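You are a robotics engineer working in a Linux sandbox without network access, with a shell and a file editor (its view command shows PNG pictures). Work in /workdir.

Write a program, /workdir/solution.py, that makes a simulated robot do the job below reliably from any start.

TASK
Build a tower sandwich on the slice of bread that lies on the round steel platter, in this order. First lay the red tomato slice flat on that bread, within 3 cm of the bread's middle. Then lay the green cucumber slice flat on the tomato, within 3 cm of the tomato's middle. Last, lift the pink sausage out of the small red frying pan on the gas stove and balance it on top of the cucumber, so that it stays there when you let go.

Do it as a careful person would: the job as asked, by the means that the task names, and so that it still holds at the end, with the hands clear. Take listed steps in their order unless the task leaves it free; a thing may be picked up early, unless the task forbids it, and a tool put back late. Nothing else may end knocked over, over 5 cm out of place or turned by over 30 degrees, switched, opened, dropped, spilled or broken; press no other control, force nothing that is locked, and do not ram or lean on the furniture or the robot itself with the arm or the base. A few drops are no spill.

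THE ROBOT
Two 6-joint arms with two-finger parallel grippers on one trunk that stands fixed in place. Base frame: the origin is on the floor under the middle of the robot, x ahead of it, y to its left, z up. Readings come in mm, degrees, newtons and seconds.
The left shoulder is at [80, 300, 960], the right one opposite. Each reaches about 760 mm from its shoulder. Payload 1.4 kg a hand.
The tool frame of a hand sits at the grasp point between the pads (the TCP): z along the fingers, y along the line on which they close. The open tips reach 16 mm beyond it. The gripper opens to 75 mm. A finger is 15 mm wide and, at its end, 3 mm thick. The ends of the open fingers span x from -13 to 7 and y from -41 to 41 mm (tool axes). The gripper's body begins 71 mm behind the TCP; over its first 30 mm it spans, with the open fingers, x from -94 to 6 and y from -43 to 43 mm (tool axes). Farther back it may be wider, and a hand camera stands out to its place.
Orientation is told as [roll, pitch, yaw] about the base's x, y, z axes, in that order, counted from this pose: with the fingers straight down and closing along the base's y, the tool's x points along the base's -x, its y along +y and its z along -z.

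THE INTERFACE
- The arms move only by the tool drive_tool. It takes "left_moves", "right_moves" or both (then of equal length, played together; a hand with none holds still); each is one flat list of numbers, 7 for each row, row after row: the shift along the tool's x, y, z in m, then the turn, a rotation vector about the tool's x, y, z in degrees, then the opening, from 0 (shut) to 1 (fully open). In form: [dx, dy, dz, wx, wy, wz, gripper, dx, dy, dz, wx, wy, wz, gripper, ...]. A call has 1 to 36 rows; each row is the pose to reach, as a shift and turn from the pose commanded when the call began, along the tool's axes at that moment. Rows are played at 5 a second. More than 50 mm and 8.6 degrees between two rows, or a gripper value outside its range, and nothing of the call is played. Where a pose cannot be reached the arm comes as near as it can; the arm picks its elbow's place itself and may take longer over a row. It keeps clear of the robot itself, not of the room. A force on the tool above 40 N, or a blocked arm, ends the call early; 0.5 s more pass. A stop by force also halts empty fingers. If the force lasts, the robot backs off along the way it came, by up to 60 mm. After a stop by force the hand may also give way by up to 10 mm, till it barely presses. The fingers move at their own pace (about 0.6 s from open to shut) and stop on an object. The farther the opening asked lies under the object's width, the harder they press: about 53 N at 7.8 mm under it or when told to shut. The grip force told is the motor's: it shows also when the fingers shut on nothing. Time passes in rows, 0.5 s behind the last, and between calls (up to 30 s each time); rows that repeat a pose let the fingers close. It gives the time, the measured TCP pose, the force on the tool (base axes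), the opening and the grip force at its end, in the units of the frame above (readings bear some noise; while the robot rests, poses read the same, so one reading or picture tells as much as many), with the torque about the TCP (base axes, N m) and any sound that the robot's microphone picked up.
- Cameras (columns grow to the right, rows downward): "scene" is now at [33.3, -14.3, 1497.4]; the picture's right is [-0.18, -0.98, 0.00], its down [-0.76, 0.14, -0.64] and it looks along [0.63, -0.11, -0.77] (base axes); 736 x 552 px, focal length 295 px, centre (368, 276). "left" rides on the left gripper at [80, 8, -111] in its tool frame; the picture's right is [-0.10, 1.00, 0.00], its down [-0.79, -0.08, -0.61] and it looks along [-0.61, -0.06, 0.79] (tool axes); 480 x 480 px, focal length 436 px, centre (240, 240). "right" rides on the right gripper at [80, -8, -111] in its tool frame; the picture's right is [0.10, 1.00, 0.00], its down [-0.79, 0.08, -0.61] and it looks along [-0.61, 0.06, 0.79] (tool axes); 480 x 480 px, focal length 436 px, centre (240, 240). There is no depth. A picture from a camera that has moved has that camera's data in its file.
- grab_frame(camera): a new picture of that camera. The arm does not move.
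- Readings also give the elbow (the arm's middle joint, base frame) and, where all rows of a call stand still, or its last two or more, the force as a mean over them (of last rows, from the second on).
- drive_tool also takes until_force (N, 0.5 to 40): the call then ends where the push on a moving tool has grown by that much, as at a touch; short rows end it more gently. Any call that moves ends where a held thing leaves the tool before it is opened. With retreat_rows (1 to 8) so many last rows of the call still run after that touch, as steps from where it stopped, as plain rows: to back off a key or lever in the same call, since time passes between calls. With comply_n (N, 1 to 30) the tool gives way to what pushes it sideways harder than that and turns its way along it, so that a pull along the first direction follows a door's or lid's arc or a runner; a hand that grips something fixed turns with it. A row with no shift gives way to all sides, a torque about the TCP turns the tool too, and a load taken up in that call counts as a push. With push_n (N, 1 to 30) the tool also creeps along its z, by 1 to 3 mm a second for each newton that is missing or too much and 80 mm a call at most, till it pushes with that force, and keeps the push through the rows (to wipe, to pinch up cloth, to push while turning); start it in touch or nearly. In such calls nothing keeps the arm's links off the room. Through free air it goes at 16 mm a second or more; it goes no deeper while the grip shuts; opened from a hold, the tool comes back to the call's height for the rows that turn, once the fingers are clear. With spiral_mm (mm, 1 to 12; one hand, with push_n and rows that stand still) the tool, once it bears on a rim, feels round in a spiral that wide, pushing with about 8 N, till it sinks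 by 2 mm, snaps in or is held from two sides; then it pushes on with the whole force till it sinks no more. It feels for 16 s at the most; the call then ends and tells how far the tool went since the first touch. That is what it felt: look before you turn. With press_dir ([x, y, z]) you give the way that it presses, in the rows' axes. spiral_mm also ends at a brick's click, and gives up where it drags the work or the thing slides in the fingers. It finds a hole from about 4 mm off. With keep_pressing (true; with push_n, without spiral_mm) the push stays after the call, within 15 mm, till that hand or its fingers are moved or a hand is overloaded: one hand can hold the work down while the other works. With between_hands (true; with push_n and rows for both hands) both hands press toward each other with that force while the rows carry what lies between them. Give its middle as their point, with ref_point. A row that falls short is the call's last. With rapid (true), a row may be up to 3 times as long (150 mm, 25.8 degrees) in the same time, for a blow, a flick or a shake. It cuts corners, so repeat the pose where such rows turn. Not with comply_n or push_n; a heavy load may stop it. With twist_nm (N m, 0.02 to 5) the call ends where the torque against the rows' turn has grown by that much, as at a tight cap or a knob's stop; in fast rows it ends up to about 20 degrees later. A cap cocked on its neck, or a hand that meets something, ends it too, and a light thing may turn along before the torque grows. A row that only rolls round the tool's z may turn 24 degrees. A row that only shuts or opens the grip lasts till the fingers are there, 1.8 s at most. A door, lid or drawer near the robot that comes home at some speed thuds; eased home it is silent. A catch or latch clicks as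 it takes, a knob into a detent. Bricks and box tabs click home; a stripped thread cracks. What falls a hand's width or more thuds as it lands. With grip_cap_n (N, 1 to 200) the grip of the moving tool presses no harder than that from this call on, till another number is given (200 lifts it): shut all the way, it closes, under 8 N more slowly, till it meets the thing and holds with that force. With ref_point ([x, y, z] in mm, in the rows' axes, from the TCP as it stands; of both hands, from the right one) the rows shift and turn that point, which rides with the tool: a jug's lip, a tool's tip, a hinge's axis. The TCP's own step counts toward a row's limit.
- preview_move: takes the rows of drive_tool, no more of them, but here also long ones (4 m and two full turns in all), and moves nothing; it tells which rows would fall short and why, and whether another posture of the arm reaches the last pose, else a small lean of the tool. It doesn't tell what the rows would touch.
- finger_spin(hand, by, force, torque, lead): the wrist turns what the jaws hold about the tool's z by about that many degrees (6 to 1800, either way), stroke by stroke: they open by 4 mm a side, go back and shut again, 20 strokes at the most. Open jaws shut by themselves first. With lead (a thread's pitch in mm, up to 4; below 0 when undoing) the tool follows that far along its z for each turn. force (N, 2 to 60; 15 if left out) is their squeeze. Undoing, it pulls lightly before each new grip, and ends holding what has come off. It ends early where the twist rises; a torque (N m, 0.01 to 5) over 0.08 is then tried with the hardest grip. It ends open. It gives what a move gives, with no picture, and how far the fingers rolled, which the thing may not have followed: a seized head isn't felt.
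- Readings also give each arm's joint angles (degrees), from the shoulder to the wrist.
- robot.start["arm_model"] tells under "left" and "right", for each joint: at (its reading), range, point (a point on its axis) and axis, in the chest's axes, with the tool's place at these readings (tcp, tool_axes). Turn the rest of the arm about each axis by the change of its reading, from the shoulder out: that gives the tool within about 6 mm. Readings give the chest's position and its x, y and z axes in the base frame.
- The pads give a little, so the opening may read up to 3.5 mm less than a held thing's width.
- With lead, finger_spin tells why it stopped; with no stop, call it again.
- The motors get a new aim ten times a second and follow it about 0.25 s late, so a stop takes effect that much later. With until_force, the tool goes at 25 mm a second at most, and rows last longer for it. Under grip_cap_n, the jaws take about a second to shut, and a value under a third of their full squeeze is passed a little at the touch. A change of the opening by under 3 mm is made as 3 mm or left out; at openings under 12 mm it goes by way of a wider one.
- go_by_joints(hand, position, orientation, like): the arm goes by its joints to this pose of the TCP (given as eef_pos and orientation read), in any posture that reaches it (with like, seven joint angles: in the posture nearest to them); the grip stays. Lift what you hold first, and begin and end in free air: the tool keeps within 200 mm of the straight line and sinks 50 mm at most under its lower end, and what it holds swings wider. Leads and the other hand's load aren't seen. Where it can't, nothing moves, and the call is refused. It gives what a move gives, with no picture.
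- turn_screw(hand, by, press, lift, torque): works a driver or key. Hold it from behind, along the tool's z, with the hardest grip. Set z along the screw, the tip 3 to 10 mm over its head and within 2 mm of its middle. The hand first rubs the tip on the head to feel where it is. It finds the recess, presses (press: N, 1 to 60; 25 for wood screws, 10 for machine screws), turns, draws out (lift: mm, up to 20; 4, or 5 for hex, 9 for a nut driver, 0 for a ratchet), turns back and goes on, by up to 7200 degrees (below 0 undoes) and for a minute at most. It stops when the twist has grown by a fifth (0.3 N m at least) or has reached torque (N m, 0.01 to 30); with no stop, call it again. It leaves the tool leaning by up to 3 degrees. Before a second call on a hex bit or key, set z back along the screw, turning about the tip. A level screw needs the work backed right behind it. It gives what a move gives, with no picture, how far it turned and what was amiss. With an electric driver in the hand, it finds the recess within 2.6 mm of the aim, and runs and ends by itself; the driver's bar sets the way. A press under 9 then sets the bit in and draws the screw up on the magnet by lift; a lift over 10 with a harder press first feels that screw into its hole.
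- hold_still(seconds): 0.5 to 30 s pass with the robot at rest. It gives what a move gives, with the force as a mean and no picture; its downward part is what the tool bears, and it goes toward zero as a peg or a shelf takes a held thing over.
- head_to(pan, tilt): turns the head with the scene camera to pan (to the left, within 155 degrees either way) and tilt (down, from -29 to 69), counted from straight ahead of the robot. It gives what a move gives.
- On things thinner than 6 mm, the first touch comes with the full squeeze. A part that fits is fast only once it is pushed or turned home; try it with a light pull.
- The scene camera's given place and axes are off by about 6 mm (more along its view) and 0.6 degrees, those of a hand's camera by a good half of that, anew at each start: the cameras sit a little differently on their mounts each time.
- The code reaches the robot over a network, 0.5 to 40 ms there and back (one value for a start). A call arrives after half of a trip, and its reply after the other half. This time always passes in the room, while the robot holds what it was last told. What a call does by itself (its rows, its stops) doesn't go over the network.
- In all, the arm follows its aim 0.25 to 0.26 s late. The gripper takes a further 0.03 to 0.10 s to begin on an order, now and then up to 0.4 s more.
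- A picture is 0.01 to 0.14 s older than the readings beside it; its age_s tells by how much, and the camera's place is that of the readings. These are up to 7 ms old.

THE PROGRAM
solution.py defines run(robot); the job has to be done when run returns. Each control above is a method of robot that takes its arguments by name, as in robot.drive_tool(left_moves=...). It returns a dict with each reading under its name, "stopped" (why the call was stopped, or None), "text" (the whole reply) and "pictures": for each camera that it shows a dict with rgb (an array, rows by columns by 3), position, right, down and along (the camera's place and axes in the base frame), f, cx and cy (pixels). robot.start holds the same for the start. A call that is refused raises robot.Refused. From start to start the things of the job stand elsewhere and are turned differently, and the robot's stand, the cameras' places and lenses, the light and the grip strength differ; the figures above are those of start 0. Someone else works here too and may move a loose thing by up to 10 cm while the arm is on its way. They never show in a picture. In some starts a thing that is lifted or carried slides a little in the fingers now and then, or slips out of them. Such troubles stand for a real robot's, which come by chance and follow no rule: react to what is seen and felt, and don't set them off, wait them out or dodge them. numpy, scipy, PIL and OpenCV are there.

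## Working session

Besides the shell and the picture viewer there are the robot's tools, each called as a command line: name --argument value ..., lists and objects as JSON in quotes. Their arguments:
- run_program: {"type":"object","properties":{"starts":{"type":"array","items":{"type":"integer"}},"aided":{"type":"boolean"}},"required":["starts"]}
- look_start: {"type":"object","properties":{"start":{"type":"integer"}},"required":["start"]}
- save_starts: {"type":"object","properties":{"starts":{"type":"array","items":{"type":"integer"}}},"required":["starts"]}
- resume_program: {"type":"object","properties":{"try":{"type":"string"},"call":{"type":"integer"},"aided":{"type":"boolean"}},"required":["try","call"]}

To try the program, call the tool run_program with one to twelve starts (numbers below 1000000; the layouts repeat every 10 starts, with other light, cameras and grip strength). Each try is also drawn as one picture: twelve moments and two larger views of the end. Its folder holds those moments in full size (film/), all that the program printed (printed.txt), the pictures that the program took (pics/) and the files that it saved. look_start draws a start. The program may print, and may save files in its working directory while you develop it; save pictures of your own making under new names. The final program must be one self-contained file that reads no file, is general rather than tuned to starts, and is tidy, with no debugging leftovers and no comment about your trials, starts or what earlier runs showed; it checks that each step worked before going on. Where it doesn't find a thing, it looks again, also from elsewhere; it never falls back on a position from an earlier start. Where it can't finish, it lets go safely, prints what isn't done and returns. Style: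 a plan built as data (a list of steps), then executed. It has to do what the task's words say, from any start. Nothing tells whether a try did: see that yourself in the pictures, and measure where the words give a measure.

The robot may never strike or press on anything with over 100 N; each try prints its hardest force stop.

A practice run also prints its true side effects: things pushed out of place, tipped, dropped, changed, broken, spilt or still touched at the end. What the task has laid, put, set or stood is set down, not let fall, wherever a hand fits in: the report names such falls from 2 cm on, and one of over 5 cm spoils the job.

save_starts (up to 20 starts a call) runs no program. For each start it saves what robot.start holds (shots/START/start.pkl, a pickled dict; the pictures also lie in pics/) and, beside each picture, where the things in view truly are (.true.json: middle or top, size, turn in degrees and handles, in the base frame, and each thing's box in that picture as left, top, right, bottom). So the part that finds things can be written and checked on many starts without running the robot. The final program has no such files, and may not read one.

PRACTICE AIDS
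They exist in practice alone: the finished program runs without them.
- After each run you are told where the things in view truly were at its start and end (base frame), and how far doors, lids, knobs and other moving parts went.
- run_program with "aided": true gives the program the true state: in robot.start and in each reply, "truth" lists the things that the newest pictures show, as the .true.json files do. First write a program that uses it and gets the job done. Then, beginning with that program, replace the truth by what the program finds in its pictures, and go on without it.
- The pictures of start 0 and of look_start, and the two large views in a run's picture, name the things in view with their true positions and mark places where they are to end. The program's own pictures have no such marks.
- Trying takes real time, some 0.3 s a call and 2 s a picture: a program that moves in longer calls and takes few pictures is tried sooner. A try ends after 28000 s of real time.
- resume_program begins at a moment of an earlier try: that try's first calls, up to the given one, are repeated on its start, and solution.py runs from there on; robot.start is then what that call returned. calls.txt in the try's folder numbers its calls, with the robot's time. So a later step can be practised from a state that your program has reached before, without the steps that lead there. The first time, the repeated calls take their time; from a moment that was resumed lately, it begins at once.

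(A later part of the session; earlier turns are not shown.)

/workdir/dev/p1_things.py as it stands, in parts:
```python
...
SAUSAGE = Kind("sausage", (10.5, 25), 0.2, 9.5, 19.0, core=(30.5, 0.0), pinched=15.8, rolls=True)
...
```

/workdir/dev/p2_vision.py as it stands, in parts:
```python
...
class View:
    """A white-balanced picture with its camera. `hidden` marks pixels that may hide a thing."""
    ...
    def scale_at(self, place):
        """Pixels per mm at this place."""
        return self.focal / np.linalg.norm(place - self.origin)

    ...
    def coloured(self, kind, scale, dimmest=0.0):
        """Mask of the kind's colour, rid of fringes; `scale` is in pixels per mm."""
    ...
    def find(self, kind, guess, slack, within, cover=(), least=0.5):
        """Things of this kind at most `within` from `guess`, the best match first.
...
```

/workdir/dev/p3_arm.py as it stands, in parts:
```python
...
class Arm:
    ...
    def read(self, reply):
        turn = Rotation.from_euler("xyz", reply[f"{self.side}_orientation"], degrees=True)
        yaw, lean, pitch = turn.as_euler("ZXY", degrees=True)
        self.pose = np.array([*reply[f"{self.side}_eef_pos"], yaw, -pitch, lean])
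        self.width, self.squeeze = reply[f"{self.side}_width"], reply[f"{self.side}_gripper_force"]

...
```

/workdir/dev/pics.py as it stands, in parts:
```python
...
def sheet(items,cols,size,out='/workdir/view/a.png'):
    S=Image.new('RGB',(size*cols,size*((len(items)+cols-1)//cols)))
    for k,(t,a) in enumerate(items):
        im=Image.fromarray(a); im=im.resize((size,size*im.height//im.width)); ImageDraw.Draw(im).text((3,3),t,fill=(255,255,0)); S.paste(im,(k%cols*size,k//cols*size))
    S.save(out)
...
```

```bash
cd /workdir/dev; cat p4_kitchen.py; cat p2_vision.py
```

```text
# ---------------------------------------------------------------- the room to move in

@dataclass
class Obstacle:
    """All that lies within `radius` of a level line, or of a ring round it, between two heights.

    Its place may be off by `doubt`, which counts for less the nearer the hand has to go.
    """
    start: np.ndarray
    end: np.ndarray
    top: float
    radius: float = 0.0
    ring: float = 0.0
    bottom: float = 0.0
    doubt: float = 0.0

    def distance(self, points):
        line, offset = (self.end - self.start)[:2], points[..., :2] - self.start[:2]
        along = np.clip(offset @ line / max(line @ line, 1), 0, 1)
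        beside = np.abs(np.linalg.norm(offset - along[..., None] * line, axis=-1) - self.ring) - self.radius
        above = np.maximum(points[..., 2] - self.top, self.bottom - points[..., 2])
        gap = np.hypot(beside.clip(0), above.clip(0)) + np.maximum(beside, above).clip(max=0)
        return gap - np.clip(0.6 * gap, 0, self.doubt)


def outline_of(seen):
    kind = seen.kind
    half = (kind.core[0] - kind.core[1]) * heading(seen.yaw)
    return Obstacle(seen.middle - half, seen.middle + half, seen.top, kind.radius + 1.2 * kind.core[1])


class Kitchen:
    """What has been seen where, and how much room it leaves the arm."""

    def __init__(self, base):
        self.base = base
        self.things = {}
        self.misses, self.vacated = [], []
        self.platter = self.pan = self.stove = self.lookout = None
        self.handle_yaw, self.pan_doubt = 180.0, 0.0

    def in_pan(self, place):
        return self.pan is not None and apart(place, self.pan) < PAN_RADIUS

    def on_stove(self, place):
        return self.stove is not None and place[0] > self.stove[0] - 138 and -330 < place[1] - self.stove[1] < 150

    def on_platter(self, place):
        return self.platter is not None and apart(place, self.platter) < PLATTER_RADIUS

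    def lies_near(self, kind, place, radius):
        """Whether a part of the thing is known to lie within `radius` of this place."""
        return kind in self.things and outline_of(self.things[kind]).distance(place * [1, 1, 0]) < radius

    def free_spot(self):
        """The roomiest of the places on the board that a thing has been taken from."""
        if not self.vacated:
            raise Trouble("no free spot is known")
        return max(self.vacated, key=lambda spot: min(apart(spot, seen.middle) for seen in self.things.values()))

    def note(self, view, seen):
        """Takes the hand camera's sighting of a known thing; a small correction holds for its neighbours, too."""
        last = self.things[seen.kind].middle
        shift = (seen.middle - last) * [1, 1, 0]
        correction = shift * (np.linalg.norm(shift) < 45)
        if seen.kind is BREAD:
            self.platter = self.platter + shift
        elif self.in_pan(last):
            near, rim = self.pan + correction, seen.foot + PAN_RIM - PAN_FLOOR
            pan, contrast = view.find_rim(near, rim, PAN_RADIUS, 24)
            pan = pan if contrast > 0.2 else np.append(near[:2], rim)
            # The fingertips' height is off by about half as much as that of a view from farther back.
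            excess = UP * (seen.foot - PAN_FLOOR) / 2
            self.pan, self.pan_doubt, seen = pan - excess, 0.0, replace(seen, middle=seen.middle - excess)
        elif not self.on_platter(last):
            if self.pan_doubt:
                self.pan = self.pan + correction
            if JUG in self.things:
                self.things[JUG].middle += correction
        self.things[seen.kind] = seen

    def candidates(self, view, kind, foot, height_slack, **options):
        """Sightings before the arm, or near where the thing was; those that came to nothing come last."""
        place, within = (self.things[kind].middle, 140) if kind in self.things else (self.base + [380, 0, 0], 480)
        guess = np.append(place[:2], foot + kind.height / 2)
        found = view.find(kind, guess, (np.inf, height_slack), within, **options)
        return sorted((seen for seen in found if seen.middle[0] > self.base[0] + 90), key=lambda seen: -seen.merit
                      + 0.25 * sum(kind is missed.kind and apart(seen.middle, missed.middle) < 25
                                   for missed in self.misses))

    def recognise(self, view, kind, height_slack):
        """Finds a thing anywhere in the view, and notes the platter or pan that it lies on."""
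        if kind is BREAD:
            for seen in self.candidates(view, kind, BREAD_TOP - kind.height, height_slack,
                                        cover=lying_on(kind), least=0.75):
                platter, contrast = view.find_rim(seen.middle, PLATTER_RIM, PLATTER_RADIUS, 40)
                if contrast > 0.12:
                    self.platter = platter
                    return seen
            return None
        if kind is SAUSAGE:
            for seen in self.candidates(view, kind, PAN_FLOOR, height_slack):
                pan, contrast = view.find_rim(seen.middle, PAN_RIM, PAN_RADIUS, 64)
                handle_yaw, redness = view.find_handle(pan)
                if contrast > 0.15 and redness > 0.6:
                    self.pan, self.handle_yaw, self.pan_doubt = pan, handle_yaw, DISTANT_VIEW_DOUBT
                    self.stove = pan if self.stove is None else self.stove
                    return seen
            if self.pan is None:
                return None
        for seen in self.candidates(view, kind, BOARD_TOP - 7, height_slack, cover=lying_on(kind), least=0.3):
            if kind is JUG:
                return seen
            seen = self.settled(view, seen)
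            if seen.match >= (0.5 if self.on_platter(seen.middle) else 0.7):
                return seen
        return None

    def settled(self, view, seen):
        """Slides a sighting along its line of sight onto the first raised support that this meets."""
        for foot, holds in ((PAN_FLOOR, self.in_pan), (STOVE_TOP, self.on_stove), (BREAD_TOP, self.on_platter)):
            slid = view.at_height(seen, foot + seen.kind.height / 2)
            if holds(slid.middle):
                return slid
        return seen

    def obstacles(self, ignoring):
        """The arms' own feet, the watching hand, the kitchenware, and the food but for `ignoring`."""
        platter, pan, found = self.platter, self.pan, []
        for foot in (self.base, self.base * [1, -1, 1]):
            found += [Obstacle(foot, foot, 1010, 70), Obstacle(foot + [0, -60, 0], foot + [0, 60, 0], 865, 112)]
        if self.lookout is not None:
            tip, wrist = on_hand(self.lookout, np.array([[0, 0, 0], [0, 0, -260]]))
            found.append(Obstacle(tip, wrist, np.inf, 60, bottom=tip[2] - 35))
        if platter is not None:
            found.append(Obstacle(platter, platter, PLATTER_RIM, ring=PLATTER_RADIUS))
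        if pan is not None:
            found.append(Obstacle(pan, pan, pan[2], 3, ring=PAN_RADIUS - 3))
            for start, rise in ((PAN_RADIUS + 10, 4), (PAN_RADIUS + 55, 13), (PAN_RADIUS + 80, 21)):
                ends = pan + np.outer([start, HANDLE_END], heading(self.handle_yaw))
                found.append(Obstacle(*ends, pan[2] + rise, 12, bottom=pan[2] - 20, doubt=self.pan_doubt))
            for start, end, top in (((-138, 150), (-138, -330), STOVE_TOP), ((-123, 154), (-123, 700), GRILL_TOP),
                                    ((-123, 154), (200, 154), GRILL_TOP), ((-50, 165), (-50, 700), BACK_ROW_TOP),
                                    ((-123, -330), (-123, -800), BACK_ROW_TOP)):
                found.append(Obstacle(self.stove[:2] + start, self.stove[:2] + end, top))
            found.append(Obstacle(self.stove + [20, 0, 0], self.stove + [20, -200, 0], STOVE_TOP, 145))
        for kind, seen in self.things.items():
            if kind is JUG:
                found.append(Obstacle(seen.middle, seen.middle, JUG_TOP, JUG_RADIUS))
            elif kind not in ignoring:
                found.append(outline_of(seen))
        return found

    def clearance(self, poses, balls, ignoring=(), floor=WORKTOP):
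        """The least room round these tool-frame balls at each pose."""
        points = on_hand(poses, balls[:, :3])
        gaps = [obstacle.distance(points) for obstacle in self.obstacles(ignoring)] + [points[..., 2] - floor]
        return (np.min(gaps, axis=0) - balls[:, 3]).min(axis=-1)

    def sight_room(self, cameras, seen):
        """By how much the lines from each camera to the ends of the thing miss the kitchenware."""
        ends = seen.middle + np.outer([-1, 1], seen.kind.half_length * heading(seen.yaw))
        lines = np.linspace(ends, cameras[:, None], 50)[2:]
        return np.min([obstacle.distance(lines) for obstacle in self.obstacles(FOOD)], axis=(0, 1, 3))



# ---------------------------------------------------------------- seeing

SLANT, FRINGE = 3.0, 0.4
PALE_LEVELS, CRUST_SATURATION = (0.45, 0.65, 0.8, 0.93), 0.35


@dataclass
class Sighting:
    """Where a thing was seen.

    `match` is the share of its outline that fits, `merit` also counts the colour inside and round
    it, and `spread` is the covariance of its middle as the camera sees it.
    """
    kind: Kind
    middle: np.ndarray
    yaw: float = 0.0
    match: float = 1.0
    spread: np.ndarray = None
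    merit: float = 1.0

    @property
    def top(self):
        return self.middle[2] + self.kind.height / 2

    @property
    def foot(self):
        return self.middle[2] - self.kind.height / 2


def blobs_of(mask, area, zone):
    """The mask's patches of roughly this area; those that lie in `zone` are also offered as one."""
    count, labels, stats, _ = cv2.connectedComponentsWithStats(mask)
    blobs = [labels == k for k in range(1, count) if 0.04 < stats[k, cv2.CC_STAT_AREA] / area < 12]
    parts = [blob for blob in blobs if (blob & zone).sum() > 0.5 * blob.sum()]
    return blobs + [np.any(parts, axis=0)] * (len(parts) > 1)


class View:
    """A white-balanced picture with its camera. `hidden` marks pixels that may hide a thing."""
    DIRECTIONS = heading(np.arange(0, 360, 10))[:, :2].T

    def __init__(self, picture):
        self.origin = np.array(picture["position"], float)
        self.axes = np.array([picture["right"], picture["down"], picture["along"]], float)
        self.focal = picture["f"]
        self.centre = np.array([picture["cx"], picture["cy"]]) - 0.5
        rgb = cv2.GaussianBlur(picture["rgb"].astype(np.float32), (0, 0), 0.7)
        self.grey = rgb.mean(axis=2)
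        self.washed_out = rgb.min(axis=2) > 232
        self.contrast = cv2.morphologyEx(rgb, cv2.MORPH_GRADIENT, np.ones((5, 5), np.uint8)).max(axis=2)
        hsv = cv2.cvtColor(rgb / self.colour_cast(rgb) / 255, cv2.COLOR_RGB2HSV)
        self.hue, self.saturation, self.value = wrap(hsv[..., 0]), hsv[..., 1], hsv[..., 2]
        self.hidden = np.ones(self.grey.shape, np.uint8)
        self.hidden[1:-1, 1:-1] = 0

    @staticmethod
    def colour_cast(rgb):
        """The colour that the many grey surfaces have in this picture."""
        pixels = rgb[::3, ::3].reshape(-1, 3)
        pixels = pixels[(pixels.min(axis=1) > 45) & (pixels.max(axis=1) < 245)]
        tints = pixels / pixels.mean(axis=1, keepdims=True)
        cast = np.ones(3, np.float32)
        for tolerance in (0.13, 0.08, 0.05):
            near = np.abs(tints - cast).max(axis=1) < tolerance
            if near.sum() > 50:
                cast = np.median(tints[near], axis=0)
        return cast

    def project(self, points):
        local = (points - self.origin) @ self.axes.T
        return self.centre + self.focal * local[..., :2] / np.maximum(local[..., 2:], 1.0)

    def ray(self, pixel):
        return np.append((pixel - self.centre) / self.focal, 1.0) @ self.axes

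    def at_height(self, seen, height):
        """The sighting, slid along its line of sight to this height."""
        ray = seen.middle - self.origin
        return replace(seen, middle=self.origin + ray * (height - self.origin[2]) / ray[2])

    def scale_at(self, place):
        """Pixels per mm at this place."""
        return self.focal / np.linalg.norm(place - self.origin)

    def sample(self, image, points):
        u, v = np.moveaxis(np.rint(self.project(points)).astype(int), -1, 0)
        return image[np.clip(v, 0, image.shape[0] - 1), np.clip(u, 0, image.shape[1] - 1)]

    def shadow_of(self, points):
        """Mask of the pixels that the convex hull of these points covers."""
        mask = np.zeros_like(self.hidden)
        corners = np.clip(np.rint(self.project(points)), -5000, 5000).astype(np.int32)
        return cv2.fillConvexPoly(mask, cv2.convexHull(corners), 1)

    def coloured(self, kind, scale, dimmest=0.0):
        """Mask of the kind's colour, rid of fringes; `scale` is in pixels per mm."""
        mask = ((self.hue > kind.hue[0]) & (self.hue < kind.hue[1]) & ~self.washed_out
                & (self.saturation * np.minimum(2 * self.value, 1) > kind.saturation))
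        fringe = np.clip(1.2 * scale, 1, 3)
        if kind.pale:
            glare = (self.grey > 225) & (dimmest > PALE_LEVELS[0])
            mask = (mask | glare) & (self.value > dimmest) & (self.saturation < CRUST_SATURATION)
            mask, fringe = cv2.blur(np.float32(mask), (2 * int(2 * scale) + 1,) * 2) > 0.45, 5 * scale
        brush = cv2.getStructuringElement(cv2.MORPH_ELLIPSE, (2 * int(fringe) + 1,) * 2)
        return cv2.morphologyEx(mask.astype(np.uint8), cv2.MORPH_OPEN, brush)

    def shows_traces_of(self, expected):
        """Whether some of the colour of a mostly hidden thing shows where it should lie."""
        zone = self.shadow_of(expected.middle + 1.3 * expected.kind.surface()) > 0
        return (self.coloured(expected.kind, self.scale_at(expected.middle)) & zone).sum() > 0.02 * zone.sum()

    def find(self, kind, guess, slack, within, cover=(), least=0.5):
        """Things of this kind at most `within` from `guess`, the best match first.

        `slack` tells how sure the guess is, sideways and in height. Kinds in `cover` may hide
        a part of the thing. At least the share `least` of its outline has to match.
        """
        scale = self.scale_at(guess)
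        masks = [self.coloured(kind, scale, level) for level in (PALE_LEVELS if kind.pale else [0])]
        hidden = self.hidden.copy()
        for other in cover:
            hidden |= self.coloured(other, scale) & (1 - masks[0])
        hidden = cv2.dilate(hidden, np.ones((2 * int(1.5 * scale) + 3,) * 2, np.uint8))
        area = kind.width * kind.half_length * scale ** 2
        zone = self.shadow_of(guess + kind.surface() * 1.5) > 0
        coloured = np.any(masks, axis=0)
        found = [self.fit(kind, blob, coloured, hidden, guess, slack)
                 for mask in masks for blob in blobs_of(mask, area, zone)]
        found = [seen for seen in found
                 if seen and seen.match >= least and apart(seen.middle, guess) <= within]
        return sorted(found, key=lambda seen: -seen.merit)

    def fit(self, kind, blob, coloured, hidden, guess, slack):
        """Places the kind's shape so that it reaches as far as the blob in every direction.

        Besides place and yaw, a small slant of the thing and a fringe round the blob are fitted.
        """
        pixels = np.argwhere(blob)[:, ::-1]
        extent = pixels @ self.DIRECTIONS
        outermost = tuple(pixels[extent.argmax(axis=0), ::-1].T)
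        visible = (hidden[outermost] == 0) & (self.contrast[outermost] >= kind.edge)
        if visible.mean() < 0.3:
            return None
        reach = extent.max(axis=0)[visible] + 0.3
        size = np.ptp(extent, axis=0).max()
        noise = 0.45 + 0.008 * size
        surface = kind.surface()
        expected = np.array([*guess, 0, 0, 0, 0])
        leeway = np.array([slack[0] / 3, slack[0] / 3, slack[1] / 3, np.inf, SLANT, SLANT, FRINGE])

        def turn(state):
            return Rotation.from_euler("zxy", state[3:6], degrees=True)

        def shape(state, growth=1.0):
            return state[:3] + turn(state).apply(surface * growth)

        def misfit(state):
            outline = (self.project(shape(state)) @ self.DIRECTIONS[:, visible]).max(axis=0)
            return (outline + state[6] - reach) / noise

        def residuals(state):
            gaps = misfit(state)
            return np.append(np.sign(gaps) * np.sqrt(np.log1p(gaps ** 2)), (state - expected) / leeway)

        ray = self.ray((pixels.min(axis=0) + pixels.max(axis=0)) / 2)
        depths = [2 * kind.half_length * self.focal / size, (guess - self.origin) @ self.axes[2]]
        if ray[2] * (guess[2] - self.origin[2]) > 0:
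            depths.append((guess[2] - self.origin[2]) / ray[2])
        yaws = np.arange(0, 180, 15) if kind.core[0] else [0]
        starts = [np.array([*self.origin + depth * ray, yaw, 0, 0, 0]) for depth in depths for yaw in yaws]
        start = min(starts, key=lambda state: np.sum(residuals(state) ** 2))
        state = start + least_squares(lambda change: residuals(start + change), 0 * start, max_nfev=40).x
        inside = self.shadow_of(shape(state)) > hidden
        around = (self.shadow_of(shape(state, 1.3)) > hidden) & ~inside
        if not (inside.any() and around.any()) or (blob | self.washed_out)[inside].mean() < 0.35:
            return None
        match = np.sum(np.abs(misfit(state)) < 2.2) / max(visible.sum(), 0.65 * len(visible))
        merit = match * (coloured[inside].mean() - coloured[around].mean())
        doubt = (0.03 + 4 / size) * (state[:3] - self.origin)
        spread = np.outer(doubt, doubt) + np.eye(3) * (0.025 * kind.half_length / max(match, 0.1) ** 2) ** 2
        return Sighting(kind, state[:3], state[3], match, spread, merit)

    def find_held(self, expected, within):
        """Finds a thing in the hand, whose distance and yaw are known; dark fingers may hide parts of it.

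        Its shape, dipped by several angles, is slid across the picture by up to `within`.
        """
        kind, scale = expected.kind, self.scale_at(expected.middle)
        evidence = np.where(self.coloured(kind, scale), 1.0, -1.0 * (self.value > 0.36) * ~self.washed_out)
        centre, reach = self.project(expected.middle), int(within * scale)
        best_score, shift = 0.2, None
        for dip in range(-8, 17, 4):
            turn = Rotation.from_euler("yz", [dip, expected.yaw], degrees=True)
            shape = self.shadow_of(expected.middle + turn.apply(kind.surface()))
            if not shape.any():
                continue
            zone = cv2.dilate(shape, np.ones((2 * int(3 * scale) + 1,) * 2, np.uint8))
            left, top, width, height = cv2.boundingRect(zone)
            pattern = (1.5 * shape - 0.5 * zone)[top:top + height, left:left + width]
            window = np.pad(evidence, reach)[top:top + height + 2 * reach, left:left + width + 2 * reach]
            scores = cv2.matchTemplate(np.float32(window), np.float32(pattern), cv2.TM_CCORR) / np.abs(pattern).sum()
            _, score, _, corner = cv2.minMaxLoc(cv2.GaussianBlur(scores, (0, 0), scale))
            if score > best_score:
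                best_score, shift = score, np.array(corner) - reach
        if shift is None:
            return None
        ray = self.ray(centre + shift)
        middle = self.origin + ray / np.linalg.norm(ray) * self.focal / scale
        return replace(expected, middle=middle, match=best_score, spread=np.eye(3) * 1.5 ** 2)

    def find_rim(self, near, height, radius, within):
        """Middle and contrast of the level circle with the clearest edge all the way round."""
        steps = np.arange(-within, within + 1, 4.0)
        middles = np.array([[near[0] + x, near[1] + y, height] for x in steps for y in steps
                            if np.hypot(x, y) <= within])
        around = heading(np.arange(0, 360, 6))
        rings = np.array([self.sample(self.grey, middles[:, None] + (radius + offset) * around)
                          for offset in (-5, -2.5, 0, 2.5, 5)])
        contrast = np.quantile(np.ptp(rings, axis=0) / rings.max(axis=0).clip(20), 0.2, axis=1)
        return middles[contrast.argmax()], contrast.max()

    def find_handle(self, pan):
        """Yaw of the red handle that leaves this pan, and the share of it that is red."""
        yaws = np.arange(0, 360, 1.0)
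        along = np.linspace(PAN_RADIUS + 30, HANDLE_END - 10, 14)[:, None]
        points = [pan[0], pan[1], HANDLE_HEIGHT] + along * heading(yaws)[:, None]
        red = (self.hue > -20) & (self.hue < 5) & (self.saturation > 0.45)
        share = self.sample(red, points).mean(axis=1)
        best = share >= 0.9 * share.max()
        return bearing(heading(yaws[best]).mean(axis=0)), share.max()


class Gauge:
    """Joins what the cameras tell of the hand position at which the load rests on its base.

    Each reading compares the two things within one picture, so that the errors of that camera's
    own place drop out. A camera's newest reading replaces its last.
    """

    def __init__(self, guess):
        self.readings = {"guess": (guess, np.diag([20.0, 20.0, 10.0]) ** 2)}

    def note(self, camera, hand, held, base):
        way = base.middle - held.middle + UP * (base.kind.height + held.kind.height) / 2
        spread = held.spread + base.spread + np.eye(3) * (0.05 * (held.middle[2] - base.middle[2])) ** 2
        self.readings[camera] = hand[:3] + way, spread

    def position(self):
        places, spreads = map(np.array, zip(*self.readings.values()))
        weights = np.linalg.inv(spreads)
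        return np.linalg.solve(weights.sum(axis=0), np.einsum("nij,nj->i", weights, places))
```

```bash
cd /workdir/runs/052_start1005; cat printed.txt; ls; wc -l calls.txt; sed -n 1,5p calls.txt; grep -n -i "stop\|force" calls.txt | head -20; ls pics | grep png | tr '\n' ' '; cat /workdir/dev/pics2.py
```

```text
The tomato slice lies on the bread.
The cucumber slice lies on the tomato slice.
Trouble with the sausage: stopped in row 2 (right hand): the force on the tool passed its limit at 40 N (the readings are from after the stop).
Trouble with the sausage: the hand camera has no view of the sausage.
Trouble with the sausage: the hand camera has no view of the sausage.
Trouble with the sausage: the hand has no way to take the sausage where it lies.
Trouble with the sausage: the hand has no way to take the sausage where it lies.
Trouble with the sausage: the hand has no way to take the sausage where it lies.
Trouble with the sausage: the hand has no way to take the sausage where it lies.
Trouble with the sausage: the hand has no way to take the sausage where it lies.
The sausage lies on the cucumber slice.
calls.txt
film
film.png
pics
printed.txt
solution.py
250 calls.txt
1 4.3 s drive_tool
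2 8.8 s drive_tool
3 10.0 s head_to
4 10.0 s grab_frame
5 18.6 s drive_tool
000_left.png 000_right.png 000_scene.png 005_scene.png 011_right.png 013_right.png 038_left.png 039_right.png 049_left.png 050_right.png 063_right.png 068_scene.png 072_right.png 074_right.png 097_left.png 098_right.png 099_right.png 107_left.png 108_right.png 120_right.png 125_scene.png 129_right.png 131_right.png 133_right.png 136_right.png 147_scene.png 150_right.png 159_scene.png 162_right.png 169_scene.png 172_right.png 175_right.png 182_scene.png 185_right.png 192_scene.png 195_right.png 197_right.png 199_right.png 202_right.png 208_scene.png 211_right.png 213_right.png 220_scene.png 223_right.png 225_right.png 232_scene.png 235_right.png 237_right.png 239_right.png 241_right.png 262_left.png 263_right.png 264_right.png 268_left.png 269_right.png 281_right.png # pics2.py run cols size a-b ... : sheet from the saved pictures of a run
import sys,glob,numpy as np,pics
from PIL import Image
run=sys.argv[1]; sel=[(int(x.split('-')[0]),int(x.split('-')[-1])) for x in sys.argv[4:]]
it=[(f.split('/')[-1][:-4],np.array(Image.open(f).convert('RGB'))) for f in sorted(glob.glob(f'/workdir/runs/{run}/pics/*.png')) if any(a<=int(f.split('/')[-1][:3])<=b for a,b in sel)]
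pics.sheet(it,int(sys.argv[2]),int(sys.argv[3]))
```

```bash
cd /workdir/dev; python3 pics2.py 052_start1005 5 330 125-202; sed -n 120,160p /workdir/runs/052_start1005/calls.txt | tr '\n' ';'
```

```text
120 163.7 s drive_tool;121 170.7 s drive_tool;122 175.0 s drive_tool;123 176.0 s head_to;124 176.0 s grab_frame;125 177.2 s drive_tool;126 184.7 s drive_tool;127 184.7 s grab_frame;128 188.6 s drive_tool;129 189.9 s drive_tool;130 191.1 s drive_tool;131 196.7 s drive_tool;132 201.0 s drive_tool;133 202.0 s head_to;134 202.0 s grab_frame;135 203.2 s drive_tool;136 210.7 s drive_tool;137 210.7 s grab_frame;138 214.0 s drive_tool;139 215.3 s drive_tool;140 219.9 s drive_tool;141 224.2 s drive_tool;142 225.2 s head_to;143 225.2 s grab_frame;144 226.3 s drive_tool;145 233.9 s drive_tool;146 233.9 s grab_frame;147 238.6 s drive_tool;148 238.6 s grab_frame;149 241.6 s drive_tool;150 242.9 s drive_tool;151 246.9 s drive_tool;152 251.2 s drive_tool;153 252.2 s head_to;154 252.2 s grab_frame;155 253.4 s drive_tool;156 261.0 s drive_tool;157 261.0 s grab_frame;158 264.1 s drive_tool;159 265.4 s drive_tool;160 269.8 s drive_tool;
```

View /workdir/dev/view/a.png

```text
The path /workdir/dev/view/a.png does not exist. Please provide a valid path.
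```

```bash
cd /workdir/dev; cat pics.py; ls /workdir/view | head
```

```text
# usage: pics.py run_dir out cols size n1 n2 ...   (call numbers as in debug.txt; a-b = range)
import sys,pickle,numpy as np
from PIL import Image,ImageDraw
def get(run,sel):
    L=pickle.load(open(f'/workdir/runs/{run}/log.pkl','rb'))[1:]; out=[]
    for r in L:
        if r['call']=='grab_frame' and any(a<=r['n']<=b for a,b in sel):
            for c,p in r['pictures'].items(): out.append((f"{run[-9:]} #{r['n']}",p['rgb']))
    return out
def sheet(items,cols,size,out='/workdir/view/a.png'):
    S=Image.new('RGB',(size*cols,size*((len(items)+cols-1)//cols)))
    for k,(t,a) in enumerate(items):
        im=Image.fromarray(a); im=im.resize((size,size*im.height//im.width)); ImageDraw.Draw(im).text((3,3),t,fill=(255,255,0)); S.paste(im,(k%cols*size,k//cols*size))
    S.save(out)
if __name__=='__main__':
    sel=[(int(x.split('-')[0]),int(x.split('-')[-1])) for x in sys.argv[4:]]
    sheet(get(sys.argv[1],sel),int(sys.argv[2]),int(sys.argv[3]))
a.png
b.png
g0.png
g1.png
g2.png
```

View /workdir/view/a.png

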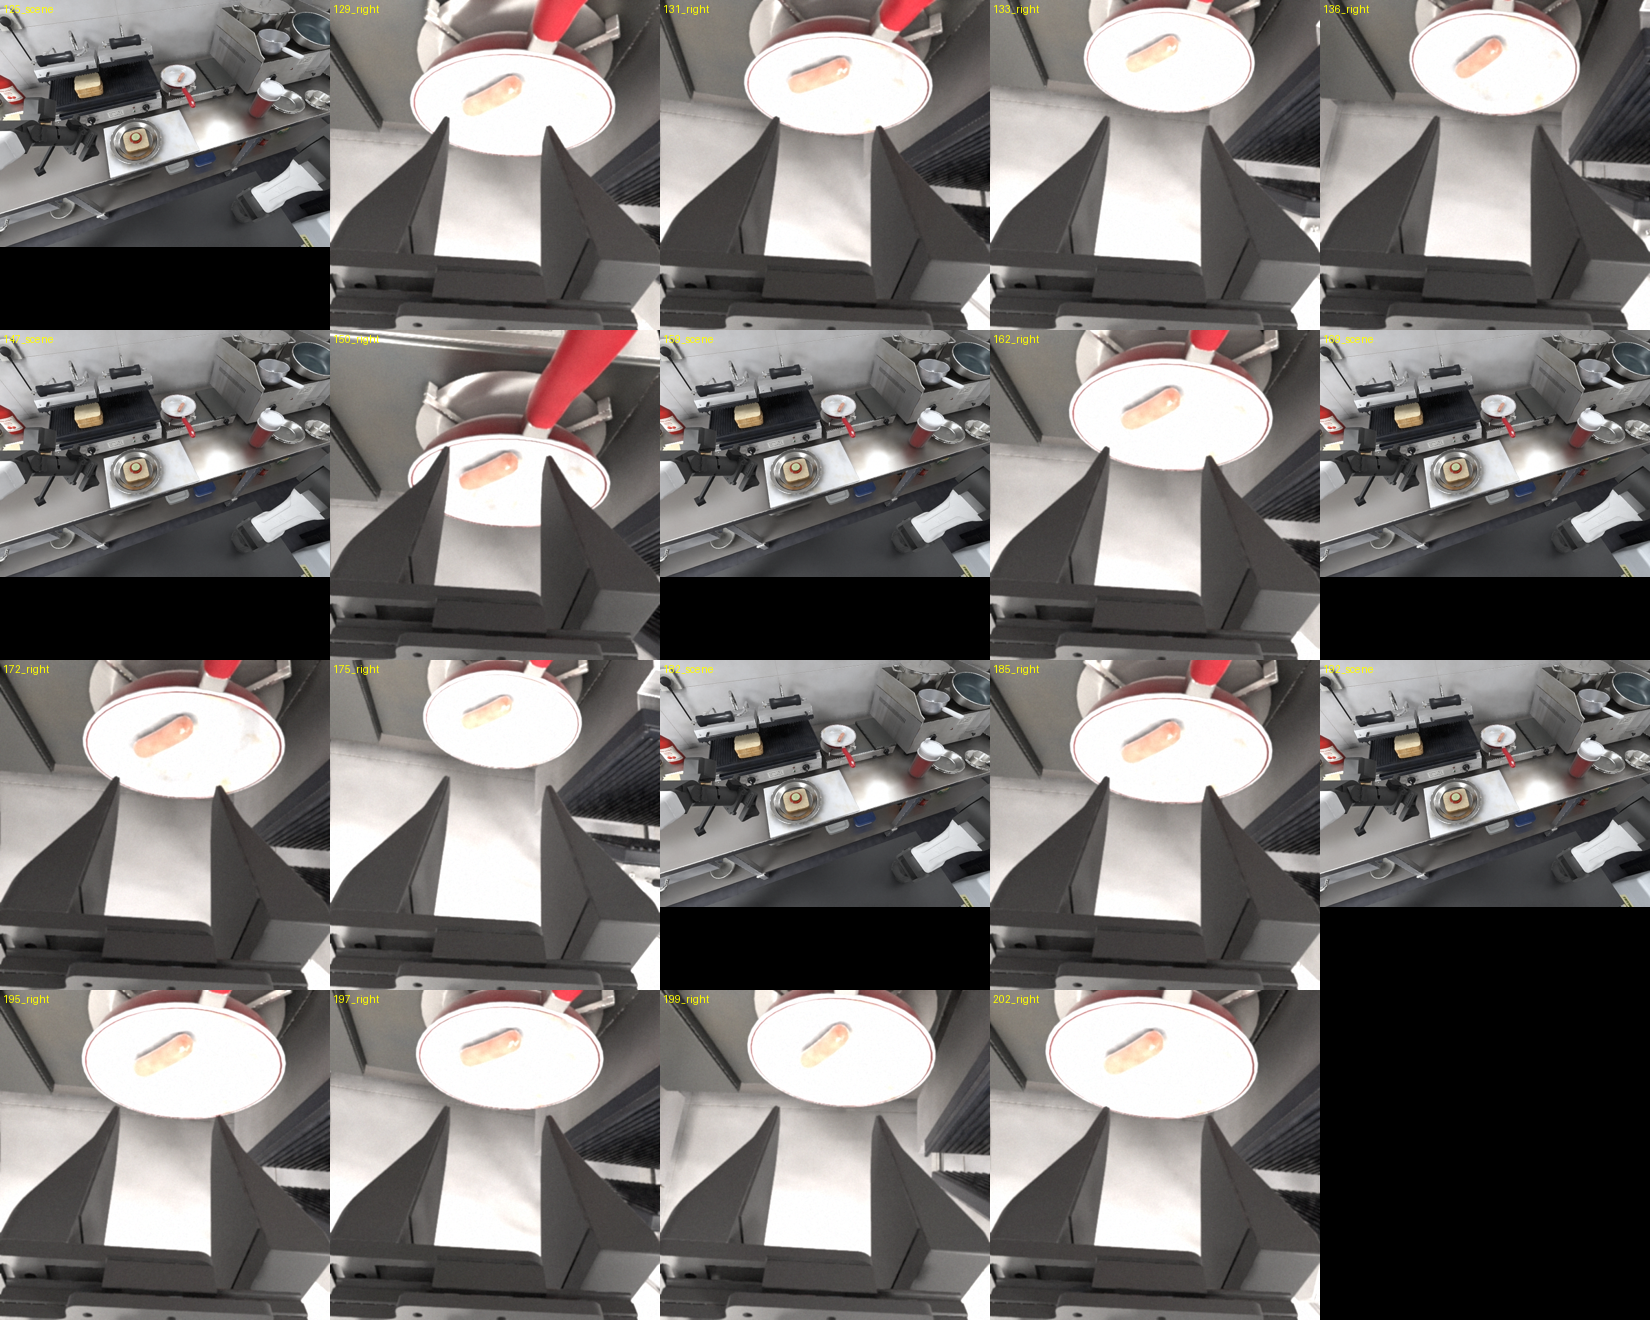

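```bash
cd /workdir/dev; cat ../runs/052_start1005/pics/129_right.json | head -50; cat t_fit.py | head -30; cat build.sh; ls ../runs/052_start1005/pics/*.json | head -3; ls ../shots | head -50 | tr '\n' ' '
```

```text
{"position": [476.9, -341.1, 1077.6], "right": [0.008, 0.9982, -0.0591], "down": [0.2305, 0.0556, 0.9714], "along": [0.973, -0.0214, -0.2297], "f": 436.1, "cx": 240.0, "cy": 240.0, "age_s": 0.045}import pickle,sys,time
exec(''.join(open(f).read() for f in ('p1_things.py','p2_vision.py','p3_arm.py')))
np.set_printoptions(suppress=True,precision=1,linewidth=200)
def T(o): return {t['name'].split()[-1]:np.array(t['centre']) for t in o['truth'] if not('bread' in t['name'] and (t['centre'][2]>900 or t['centre'][1]>200))}
def view(o,cam,pose,w):
    v=View(o['pictures'][cam])
    for side in(-1,1): v.hidden|=v.shadow_of(on_hand(pose,finger_corners(w,side)))
    return v
for r in ('010_start8','012_start7','013_start4'):
    L=pickle.load(open(f'/workdir/runs/{r}/exp.pkl','rb'))
    for k,e in enumerate(L[:5]):
        t=T(e['left']); h=heading(e['pose'][3]); B=np.array([h,np.cross(UP,h),UP]); line=f"{r[-6:]} gap{t['sausage'][2]-t['cucumber'][2]-13.5:3.0f}"
        for cam,pose,w in(('left',e['lpose'],75),('right',e['pose'],e['w'])):
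            v=view(e[cam],cam,pose,w)
            c=v.find(CUCUMBER,t['cucumber'],(60,25),60,[SAUSAGE]); s=v.find(SAUSAGE,t['sausage'],(60,25),60)
            line+=f' | {cam[0]} '
            for f,n in((c,'cucumber'),(s,'sausage')): line+=(f"{B@(f[0].middle-t[n])} m{f[0].match:.1f} p{np.degrees(-f[0].normal@h):.0f} " if f else 'None ')
            if c and s:
                d=(s[0].middle-t['sausage'])-(c[0].middle-t['cucumber']); ray=c[0].middle-v.origin
                if cam=='left': line+=f"=> {B@(d-ray*(d@B[1])/(ray@B[1]))}"
        print(' '.join(line.split()))
#!/bin/sh
cd /workdir/dev
python3 - "$1" <<'P'
import sys,ast
src='\n\n\n'.join(open(p).read().strip('\n') for p in('p1_things.py','p2_vision.py','p3_arm.py','p4_kitchen.py','p5_cook.py'))+'\n'
if sys.argv[1]!='final': src+=open('harness.py').read()
ast.parse(src); open('../solution.py','w').write(src); print(src.count('\n'),'lines')
P
../runs/052_start1005/pics/000_left.json
../runs/052_start1005/pics/000_right.json
../runs/052_start1005/pics/000_scene.json
0 1 10 11 12 13 14 15 16 17 18 19 2 3 300 301 302 303 304 305 306 307 308 309 310 311 312 313 314 315 316 317 318 319 320 321 322 323 324 325 326 327 328 329 330 331 332 333 334 335 
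```

```bash
cd /workdir/dev; cat > t_1005.py <<'E'
import json,sys,glob
from PIL import Image
exec(''.join(open(f).read() for f in ('p1_things.py','p2_vision.py','p3_arm.py')))
np.set_printoptions(suppress=True,precision=1,linewidth=200)
def load(f):
    p=json.load(open(f.replace('.png','.json'))); p['rgb']=np.array(Image.open(f).convert('RGB')); return p
import pics
items=[]
for n in (129,131,133,136,150,162,172,175,185,195,197,199,202,211,213,223,225,235,237,239,241):
    f=f'../runs/052_start1005/pics/{n:03d}_right.png'; p=load(f); v=View(p)
    guess=np.array([740,-320,902.])
    fs=v.find(SAUSAGE,guess,(60,60),200)
    print(n,p['position'],np.round(p['along'],2),[(s.middle,round(s.yaw),round(s.match,2),round(s.merit,2)) for s in fs])
    m=v.coloured(SAUSAGE,v.scale_at(guess))
    a=p['rgb'].copy(); cs,_=cv2.findContours(m,cv2.RETR_LIST,cv2.CHAIN_APPROX_NONE); cv2.drawContours(a,cs,-1,(0,0,255),1)
    ys,xs=np.nonzero(m); cy,cx=int(np.median(ys)),int(np.median(xs))
    items.append((str(n),np.pad(a,((80,80),(80,80),(0,0)))[cy:cy+160,cx:cx+160]))
pics.sheet(items,7,240)
E
python3 t_1005.py; python3 -c "
import json,glob
for f in sorted(glob.glob('/workdir/shots/5/*/*.true.json')+glob.glob('/workdir/shots/5/*.true.json'))[-1:]:
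    for t in json.load(open(f)): print(t)
" | grep -i "saus\|pan"
```

```text
129 [476.9, -341.1, 1077.6] [ 1.  -0.  -0.2] []
131 [457.7, -391.4, 1091.7] [ 1.   0.1 -0.2] [(array([ 781.4, -356.5,  904.9]), 135, np.float64(0.75), np.float64(0.33))]
133 [431.6, -356.7, 1129.3] [ 1.   0.  -0.2] []
136 [436.1, -295.8, 1130.7] [ 1.  -0.1 -0.2] [(array([ 763.9, -355.5,  923.1]), 136, np.float64(0.81), np.float64(0.45))]
150 [480.6, -341.9, 1086.4] [ 1.  -0.  -0.2] [(array([ 770.9, -358.9, 1001.3]), 138, np.float64(0.94), np.float64(0.55))]
162 [476.3, -339.2, 1086.5] [ 1.  -0.  -0.2] [(array([ 783.7, -349.3,  922.7]), 151, np.float64(0.78), np.float64(0.3))]
172 [475.0, -341.2, 1089.7] [ 1.  -0.  -0.2] [(array([ 762.4, -355.2,  941.2]), 138, np.float64(0.86), np.float64(0.52))]
175 [413.6, -376.7, 1147.8] [ 1.   0.1 -0.2] []
185 [475.6, -340.2, 1089.0] [ 1.  -0.  -0.2] [(array([ 786.9, -351. ,  925.7]), 147, np.float64(0.89), np.float64(0.43))]
195 [475.4, -339.6, 1090.2] [ 1.  -0.  -0.2] []
197 [457.0, -389.9, 1101.8] [ 1.   0.1 -0.2] [(array([ 822. , -345.4,  875.7]), 146, np.float64(0.72), np.float64(0.27))]
199 [458.0, -287.6, 1106.0] [ 1.  -0.2 -0.2] [(array([ 752.5, -334.4,  886.6]), 168, np.float64(0.5), np.float64(0.07))]
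202 [481.5, -323.6, 1077.1] [ 1.  -0.  -0.2] []
211 [476.3, -339.9, 1088.7] [ 1.  -0.  -0.2] [(array([ 815.1, -338.8,  926. ]), -7, np.float64(0.5), np.float64(0.16))]
213 [455.2, -390.2, 1100.6] [ 1.   0.1 -0.2] [(array([ 790.7, -354.8,  894.4]), 134, np.float64(0.67), np.float64(0.24))]
223 [475.8, -339.7, 1086.2] [ 1.  -0.  -0.2] []
225 [457.3, -391.1, 1100.4] [ 1.   0.1 -0.2] [(array([ 823.6, -344.1,  874.6]), 149, np.float64(0.69), np.float64(0.25))]
235 [474.4, -339.9, 1085.6] [ 1.  -0.  -0.2] []
237 [456.4, -390.3, 1096.6] [ 1.   0.1 -0.2] []
239 [458.1, -288.1, 1105.8] [ 1.  -0.2 -0.2] [(array([ 747.2, -338.6,  890.1]), -3, np.float64(0.5), np.float64(0.07))]
241 [478.0, -354.8, 1078.5] [ 1.   0.1 -0.2] [(array([ 751.4, -356.8,  924.1]), 137, np.float64(0.94), np.float64(0.63))]
```

View /workdir/view/a.png

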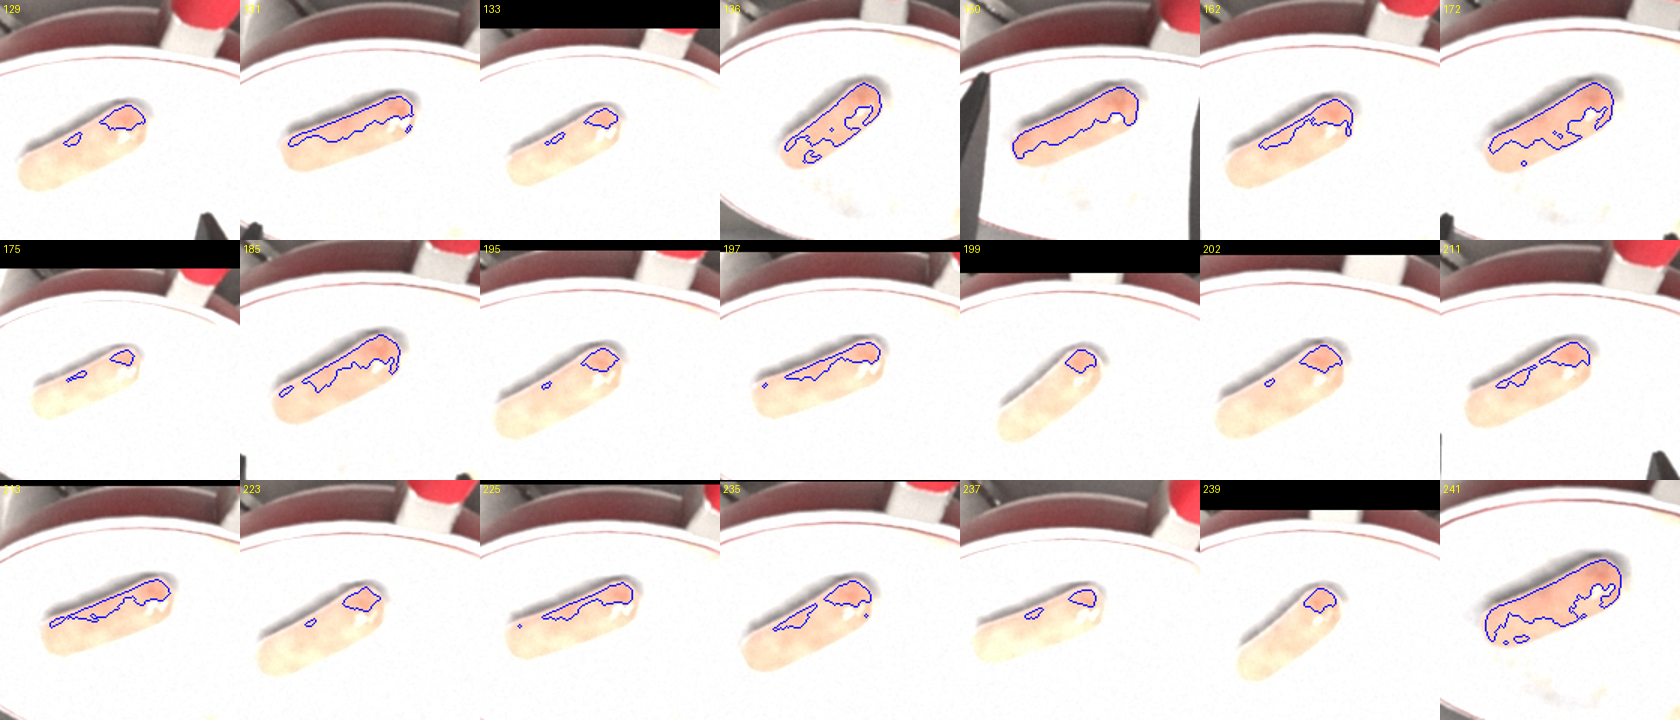

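```bash
cd /workdir/runs/052_start1005; sed -n 95,128p calls.txt | tr '\n' ';'; echo; for n in 129 131 133 136 150 162 172; do cat pics/${n}_right.json; echo; done; ls film; python3 - <<'E'
import json,glob
f=sorted(glob.glob('/workdir/shots/5/**/*scene.true.json',recursive=True))
print(f)
d=json.load(open(f[0]))
for t in (d if isinstance(d,list) else d.get('things',d)): print(t)
E
```

```text
95 116.9 s drive_tool;96 117.8 s drive_tool;97 119.3 s drive_tool;98 120.6 s drive_tool;99 122.3 s drive_tool;100 123.2 s drive_tool;101 125.2 s drive_tool;102 125.2 s grab_frame;103 129.5 s drive_tool;104 133.8 s drive_tool;105 134.8 s head_to;106 134.8 s grab_frame;107 136.1 s drive_tool;108 143.6 s drive_tool;109 143.6 s grab_frame;110 145.9 s drive_tool;111 146.0 s grab_frame;112 150.4 s drive_tool;113 150.4 s grab_frame;114 152.5 s drive_tool;115 152.5 s grab_frame;116 158.8 s drive_tool;117 159.9 s drive_tool;118 161.1 s drive_tool;119 162.4 s drive_tool;120 163.7 s drive_tool;121 170.7 s drive_tool;122 175.0 s drive_tool;123 176.0 s head_to;124 176.0 s grab_frame;125 177.2 s drive_tool;126 184.7 s drive_tool;127 184.7 s grab_frame;128 188.6 s drive_tool;
{"position": [476.9, -341.1, 1077.6], "right": [0.008, 0.9982, -0.0591], "down": [0.2305, 0.0556, 0.9714], "along": [0.973, -0.0214, -0.2297], "f": 436.1, "cx": 240.0, "cy": 240.0, "age_s": 0.045}
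{"position": [457.7, -391.4, 1091.7], "right": [-0.1636, 0.9846, -0.0617], "down": [0.2134, 0.0964, 0.9722], "along": [0.9632, 0.1458, -0.2259], "f": 436.1, "cx": 240.0, "cy": 240.0, "age_s": 0.054}
{"position": [431.6, -356.7, 1129.3], "right": [-0.0524, 0.9966, -0.0646], "down": [0.2046, 0.0741, 0.976], "along": [0.9774, 0.038, -0.2079], "f": 436.1, "cx": 240.0, "cy": 240.0, "age_s": 0.045}
{"position": [436.1, -295.8, 1130.7], "right": [0.1182, 0.9911, -0.0603], "down": [0.2202, 0.033, 0.9749], "along": [0.9683, -0.1285, -0.2144], "f": 436.1, "cx": 240.0, "cy": 240.0, "age_s": 0.031}
{"position": [480.6, -341.9, 1086.4], "right": [0.0114, 0.9978, -0.0662], "down": [0.2096, 0.0622, 0.9758], "along": [0.9777, -0.0251, -0.2085], "f": 436.1, "cx": 240.0, "cy": 240.0, "age_s": 0.035}
{"position": [476.3, -339.2, 1086.5], "right": [0.007, 0.9981, -0.061], "down": [0.1991, 0.0584, 0.9782], "along": [0.9799, -0.019, -0.1984], "f": 436.1, "cx": 240.0, "cy": 240.0, "age_s": 0.049}
{"position": [475.0, -341.2, 1089.7], "right": [0.0089, 0.998, -0.0623], "down": [0.1923, 0.0594, 0.9795], "along": [0.9813, -0.0206, -0.1914], "f": 436.1, "cx": 240.0, "cy": 240.0, "age_s": 0.053}
00_0s.png
01_25s.png
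02_57s.png
03_78s.png
04_102s.png
05_130s.png
06_171s.png
07_202s.png
08_251s.png
09_293s.png
10_356s.png
11_438s.png
['/workdir/shots/5/pics/000_scene.true.json']
{'name': 'slice of tomato', 'centre': [412.0, -505.0, 804.0], 'size': [58.0, 58.0, 8.0], 'yaw': -79.0, 'tilt': 0, 'foot_top_z': [800.0, 808.0], 'box': [504, 353, 527, 372]}
{'name': 'slice of bread', 'centre': [468.0, -26.0, 824.0], 'corners': [[419.0, -74.0, 827.0], [516.0, -75.0, 827.0], [514.0, 20.0, 824.0], [423.0, 21.0, 825.0]], 'top_z': 830.0, 'box': [336, 347, 365, 387]}
{'name': 'slice of cucumber', 'centre': [420.0, -220.0, 817.0], 'size': [42.0, 42.0, 6.0], 'yaw': -180.0, 'tilt': 0, 'foot_top_z': [814.0, 820.0], 'box': [411, 365, 426, 380]}
{'name': 'sausage', 'centre': [738.0, -348.0, 903.0], 'corners': [[758.0, -378.0, 906.0], [769.0, -365.0, 902.0], [718.0, -319.0, 901.0], [706.0, -331.0, 906.0]], 'top_z': 914.0, 'box': [423, 262, 436, 277]}
{'name': 'steel platter', 'centre': [468.0, -25.0, 825.0], 'size': [241.0, 222.0, 23.0], 'yaw': -180.0, 'tilt': 0, 'foot_top_z': [814.0, 837.0], 'box': [314, 328, 387, 410]}
{'name': 'jug lid', 'centre': [452.0, -680.0, 980.0], 'size': [102.0, 102.0, 29.0], 'yaw': -180.0, 'tilt': 0, 'foot_top_z': [965.0, 994.0], 'box': [567, 286, 613, 319]}
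{'name': 'chopping board', 'centre': [463.0, -88.0, 807.0], 'size': [260.0, 400.0, 14.0], 'yaw': -180.0, 'tilt': 0, 'foot_top_z': [800.0, 814.0], 'box': [292, 322, 454, 430]}
{'name': 'drink jug', 'centre': [452.0, -680.0, 883.0], 'size': [97.0, 95.0, 165.0], 'yaw': -180.0, 'tilt': 0, 'foot_top_z': [800.0, 965.0], 'box': [546, 299, 594, 354]}
{'name': 'drip tray', 'centre': [628.0, 46.0, 915.0], 'size': [24.0, 440.0, 20.0], 'yaw': -180.0, 'tilt': 0, 'foot_top_z': [905.0, 925.0], 'box': [357, 290, 387, 303]}
{'name': 'left press dial', 'centre': [611.0, 150.0, 864.0], 'handles': [[602.0, 150.0, 864.0]], 'moves': 'turns', 'axis': [1.0, 0.0, 0.0], 'pivot': [622.0, 150.0, 864.0], 'now': 0.0, 'shut_open': [0.0, 240.0]}
{'name': 'right press dial', 'centre': [611.0, -115.0, 864.0], 'handles': [[602.0, -115.0, 864.0]], 'moves': 'turns', 'axis': [1.0, 0.0, 0.0], 'pivot': [622.0, -115.0, 864.0], 'now': 0.0, 'shut_open': [0.0, 240.0], 'box': [362, 307, 374, 321]}
{'name': 'stove knob', 'centre': [604.0, -575.0, 846.0], 'handles': [[596.0, -575.0, 846.0]], 'moves': 'turns', 'axis': [1.0, 0.0, 0.0], 'pivot': [616.0, -575.0, 846.0], 'now': 0.0, 'shut_open': [0.0, 150.0], 'box': [500, 295, 512, 308]}
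{'name': 'cartridge lever', 'centre': [605.0, -506.0, 828.0], 'handles': [[604.0, -506.0, 828.0]], 'moves': 'slides', 'axis': [0.0, 0.0, -1.0], 'now': 30.0, 'shut_open': [0.0, 30.0], 'box': [481, 304, 490, 310]}
```

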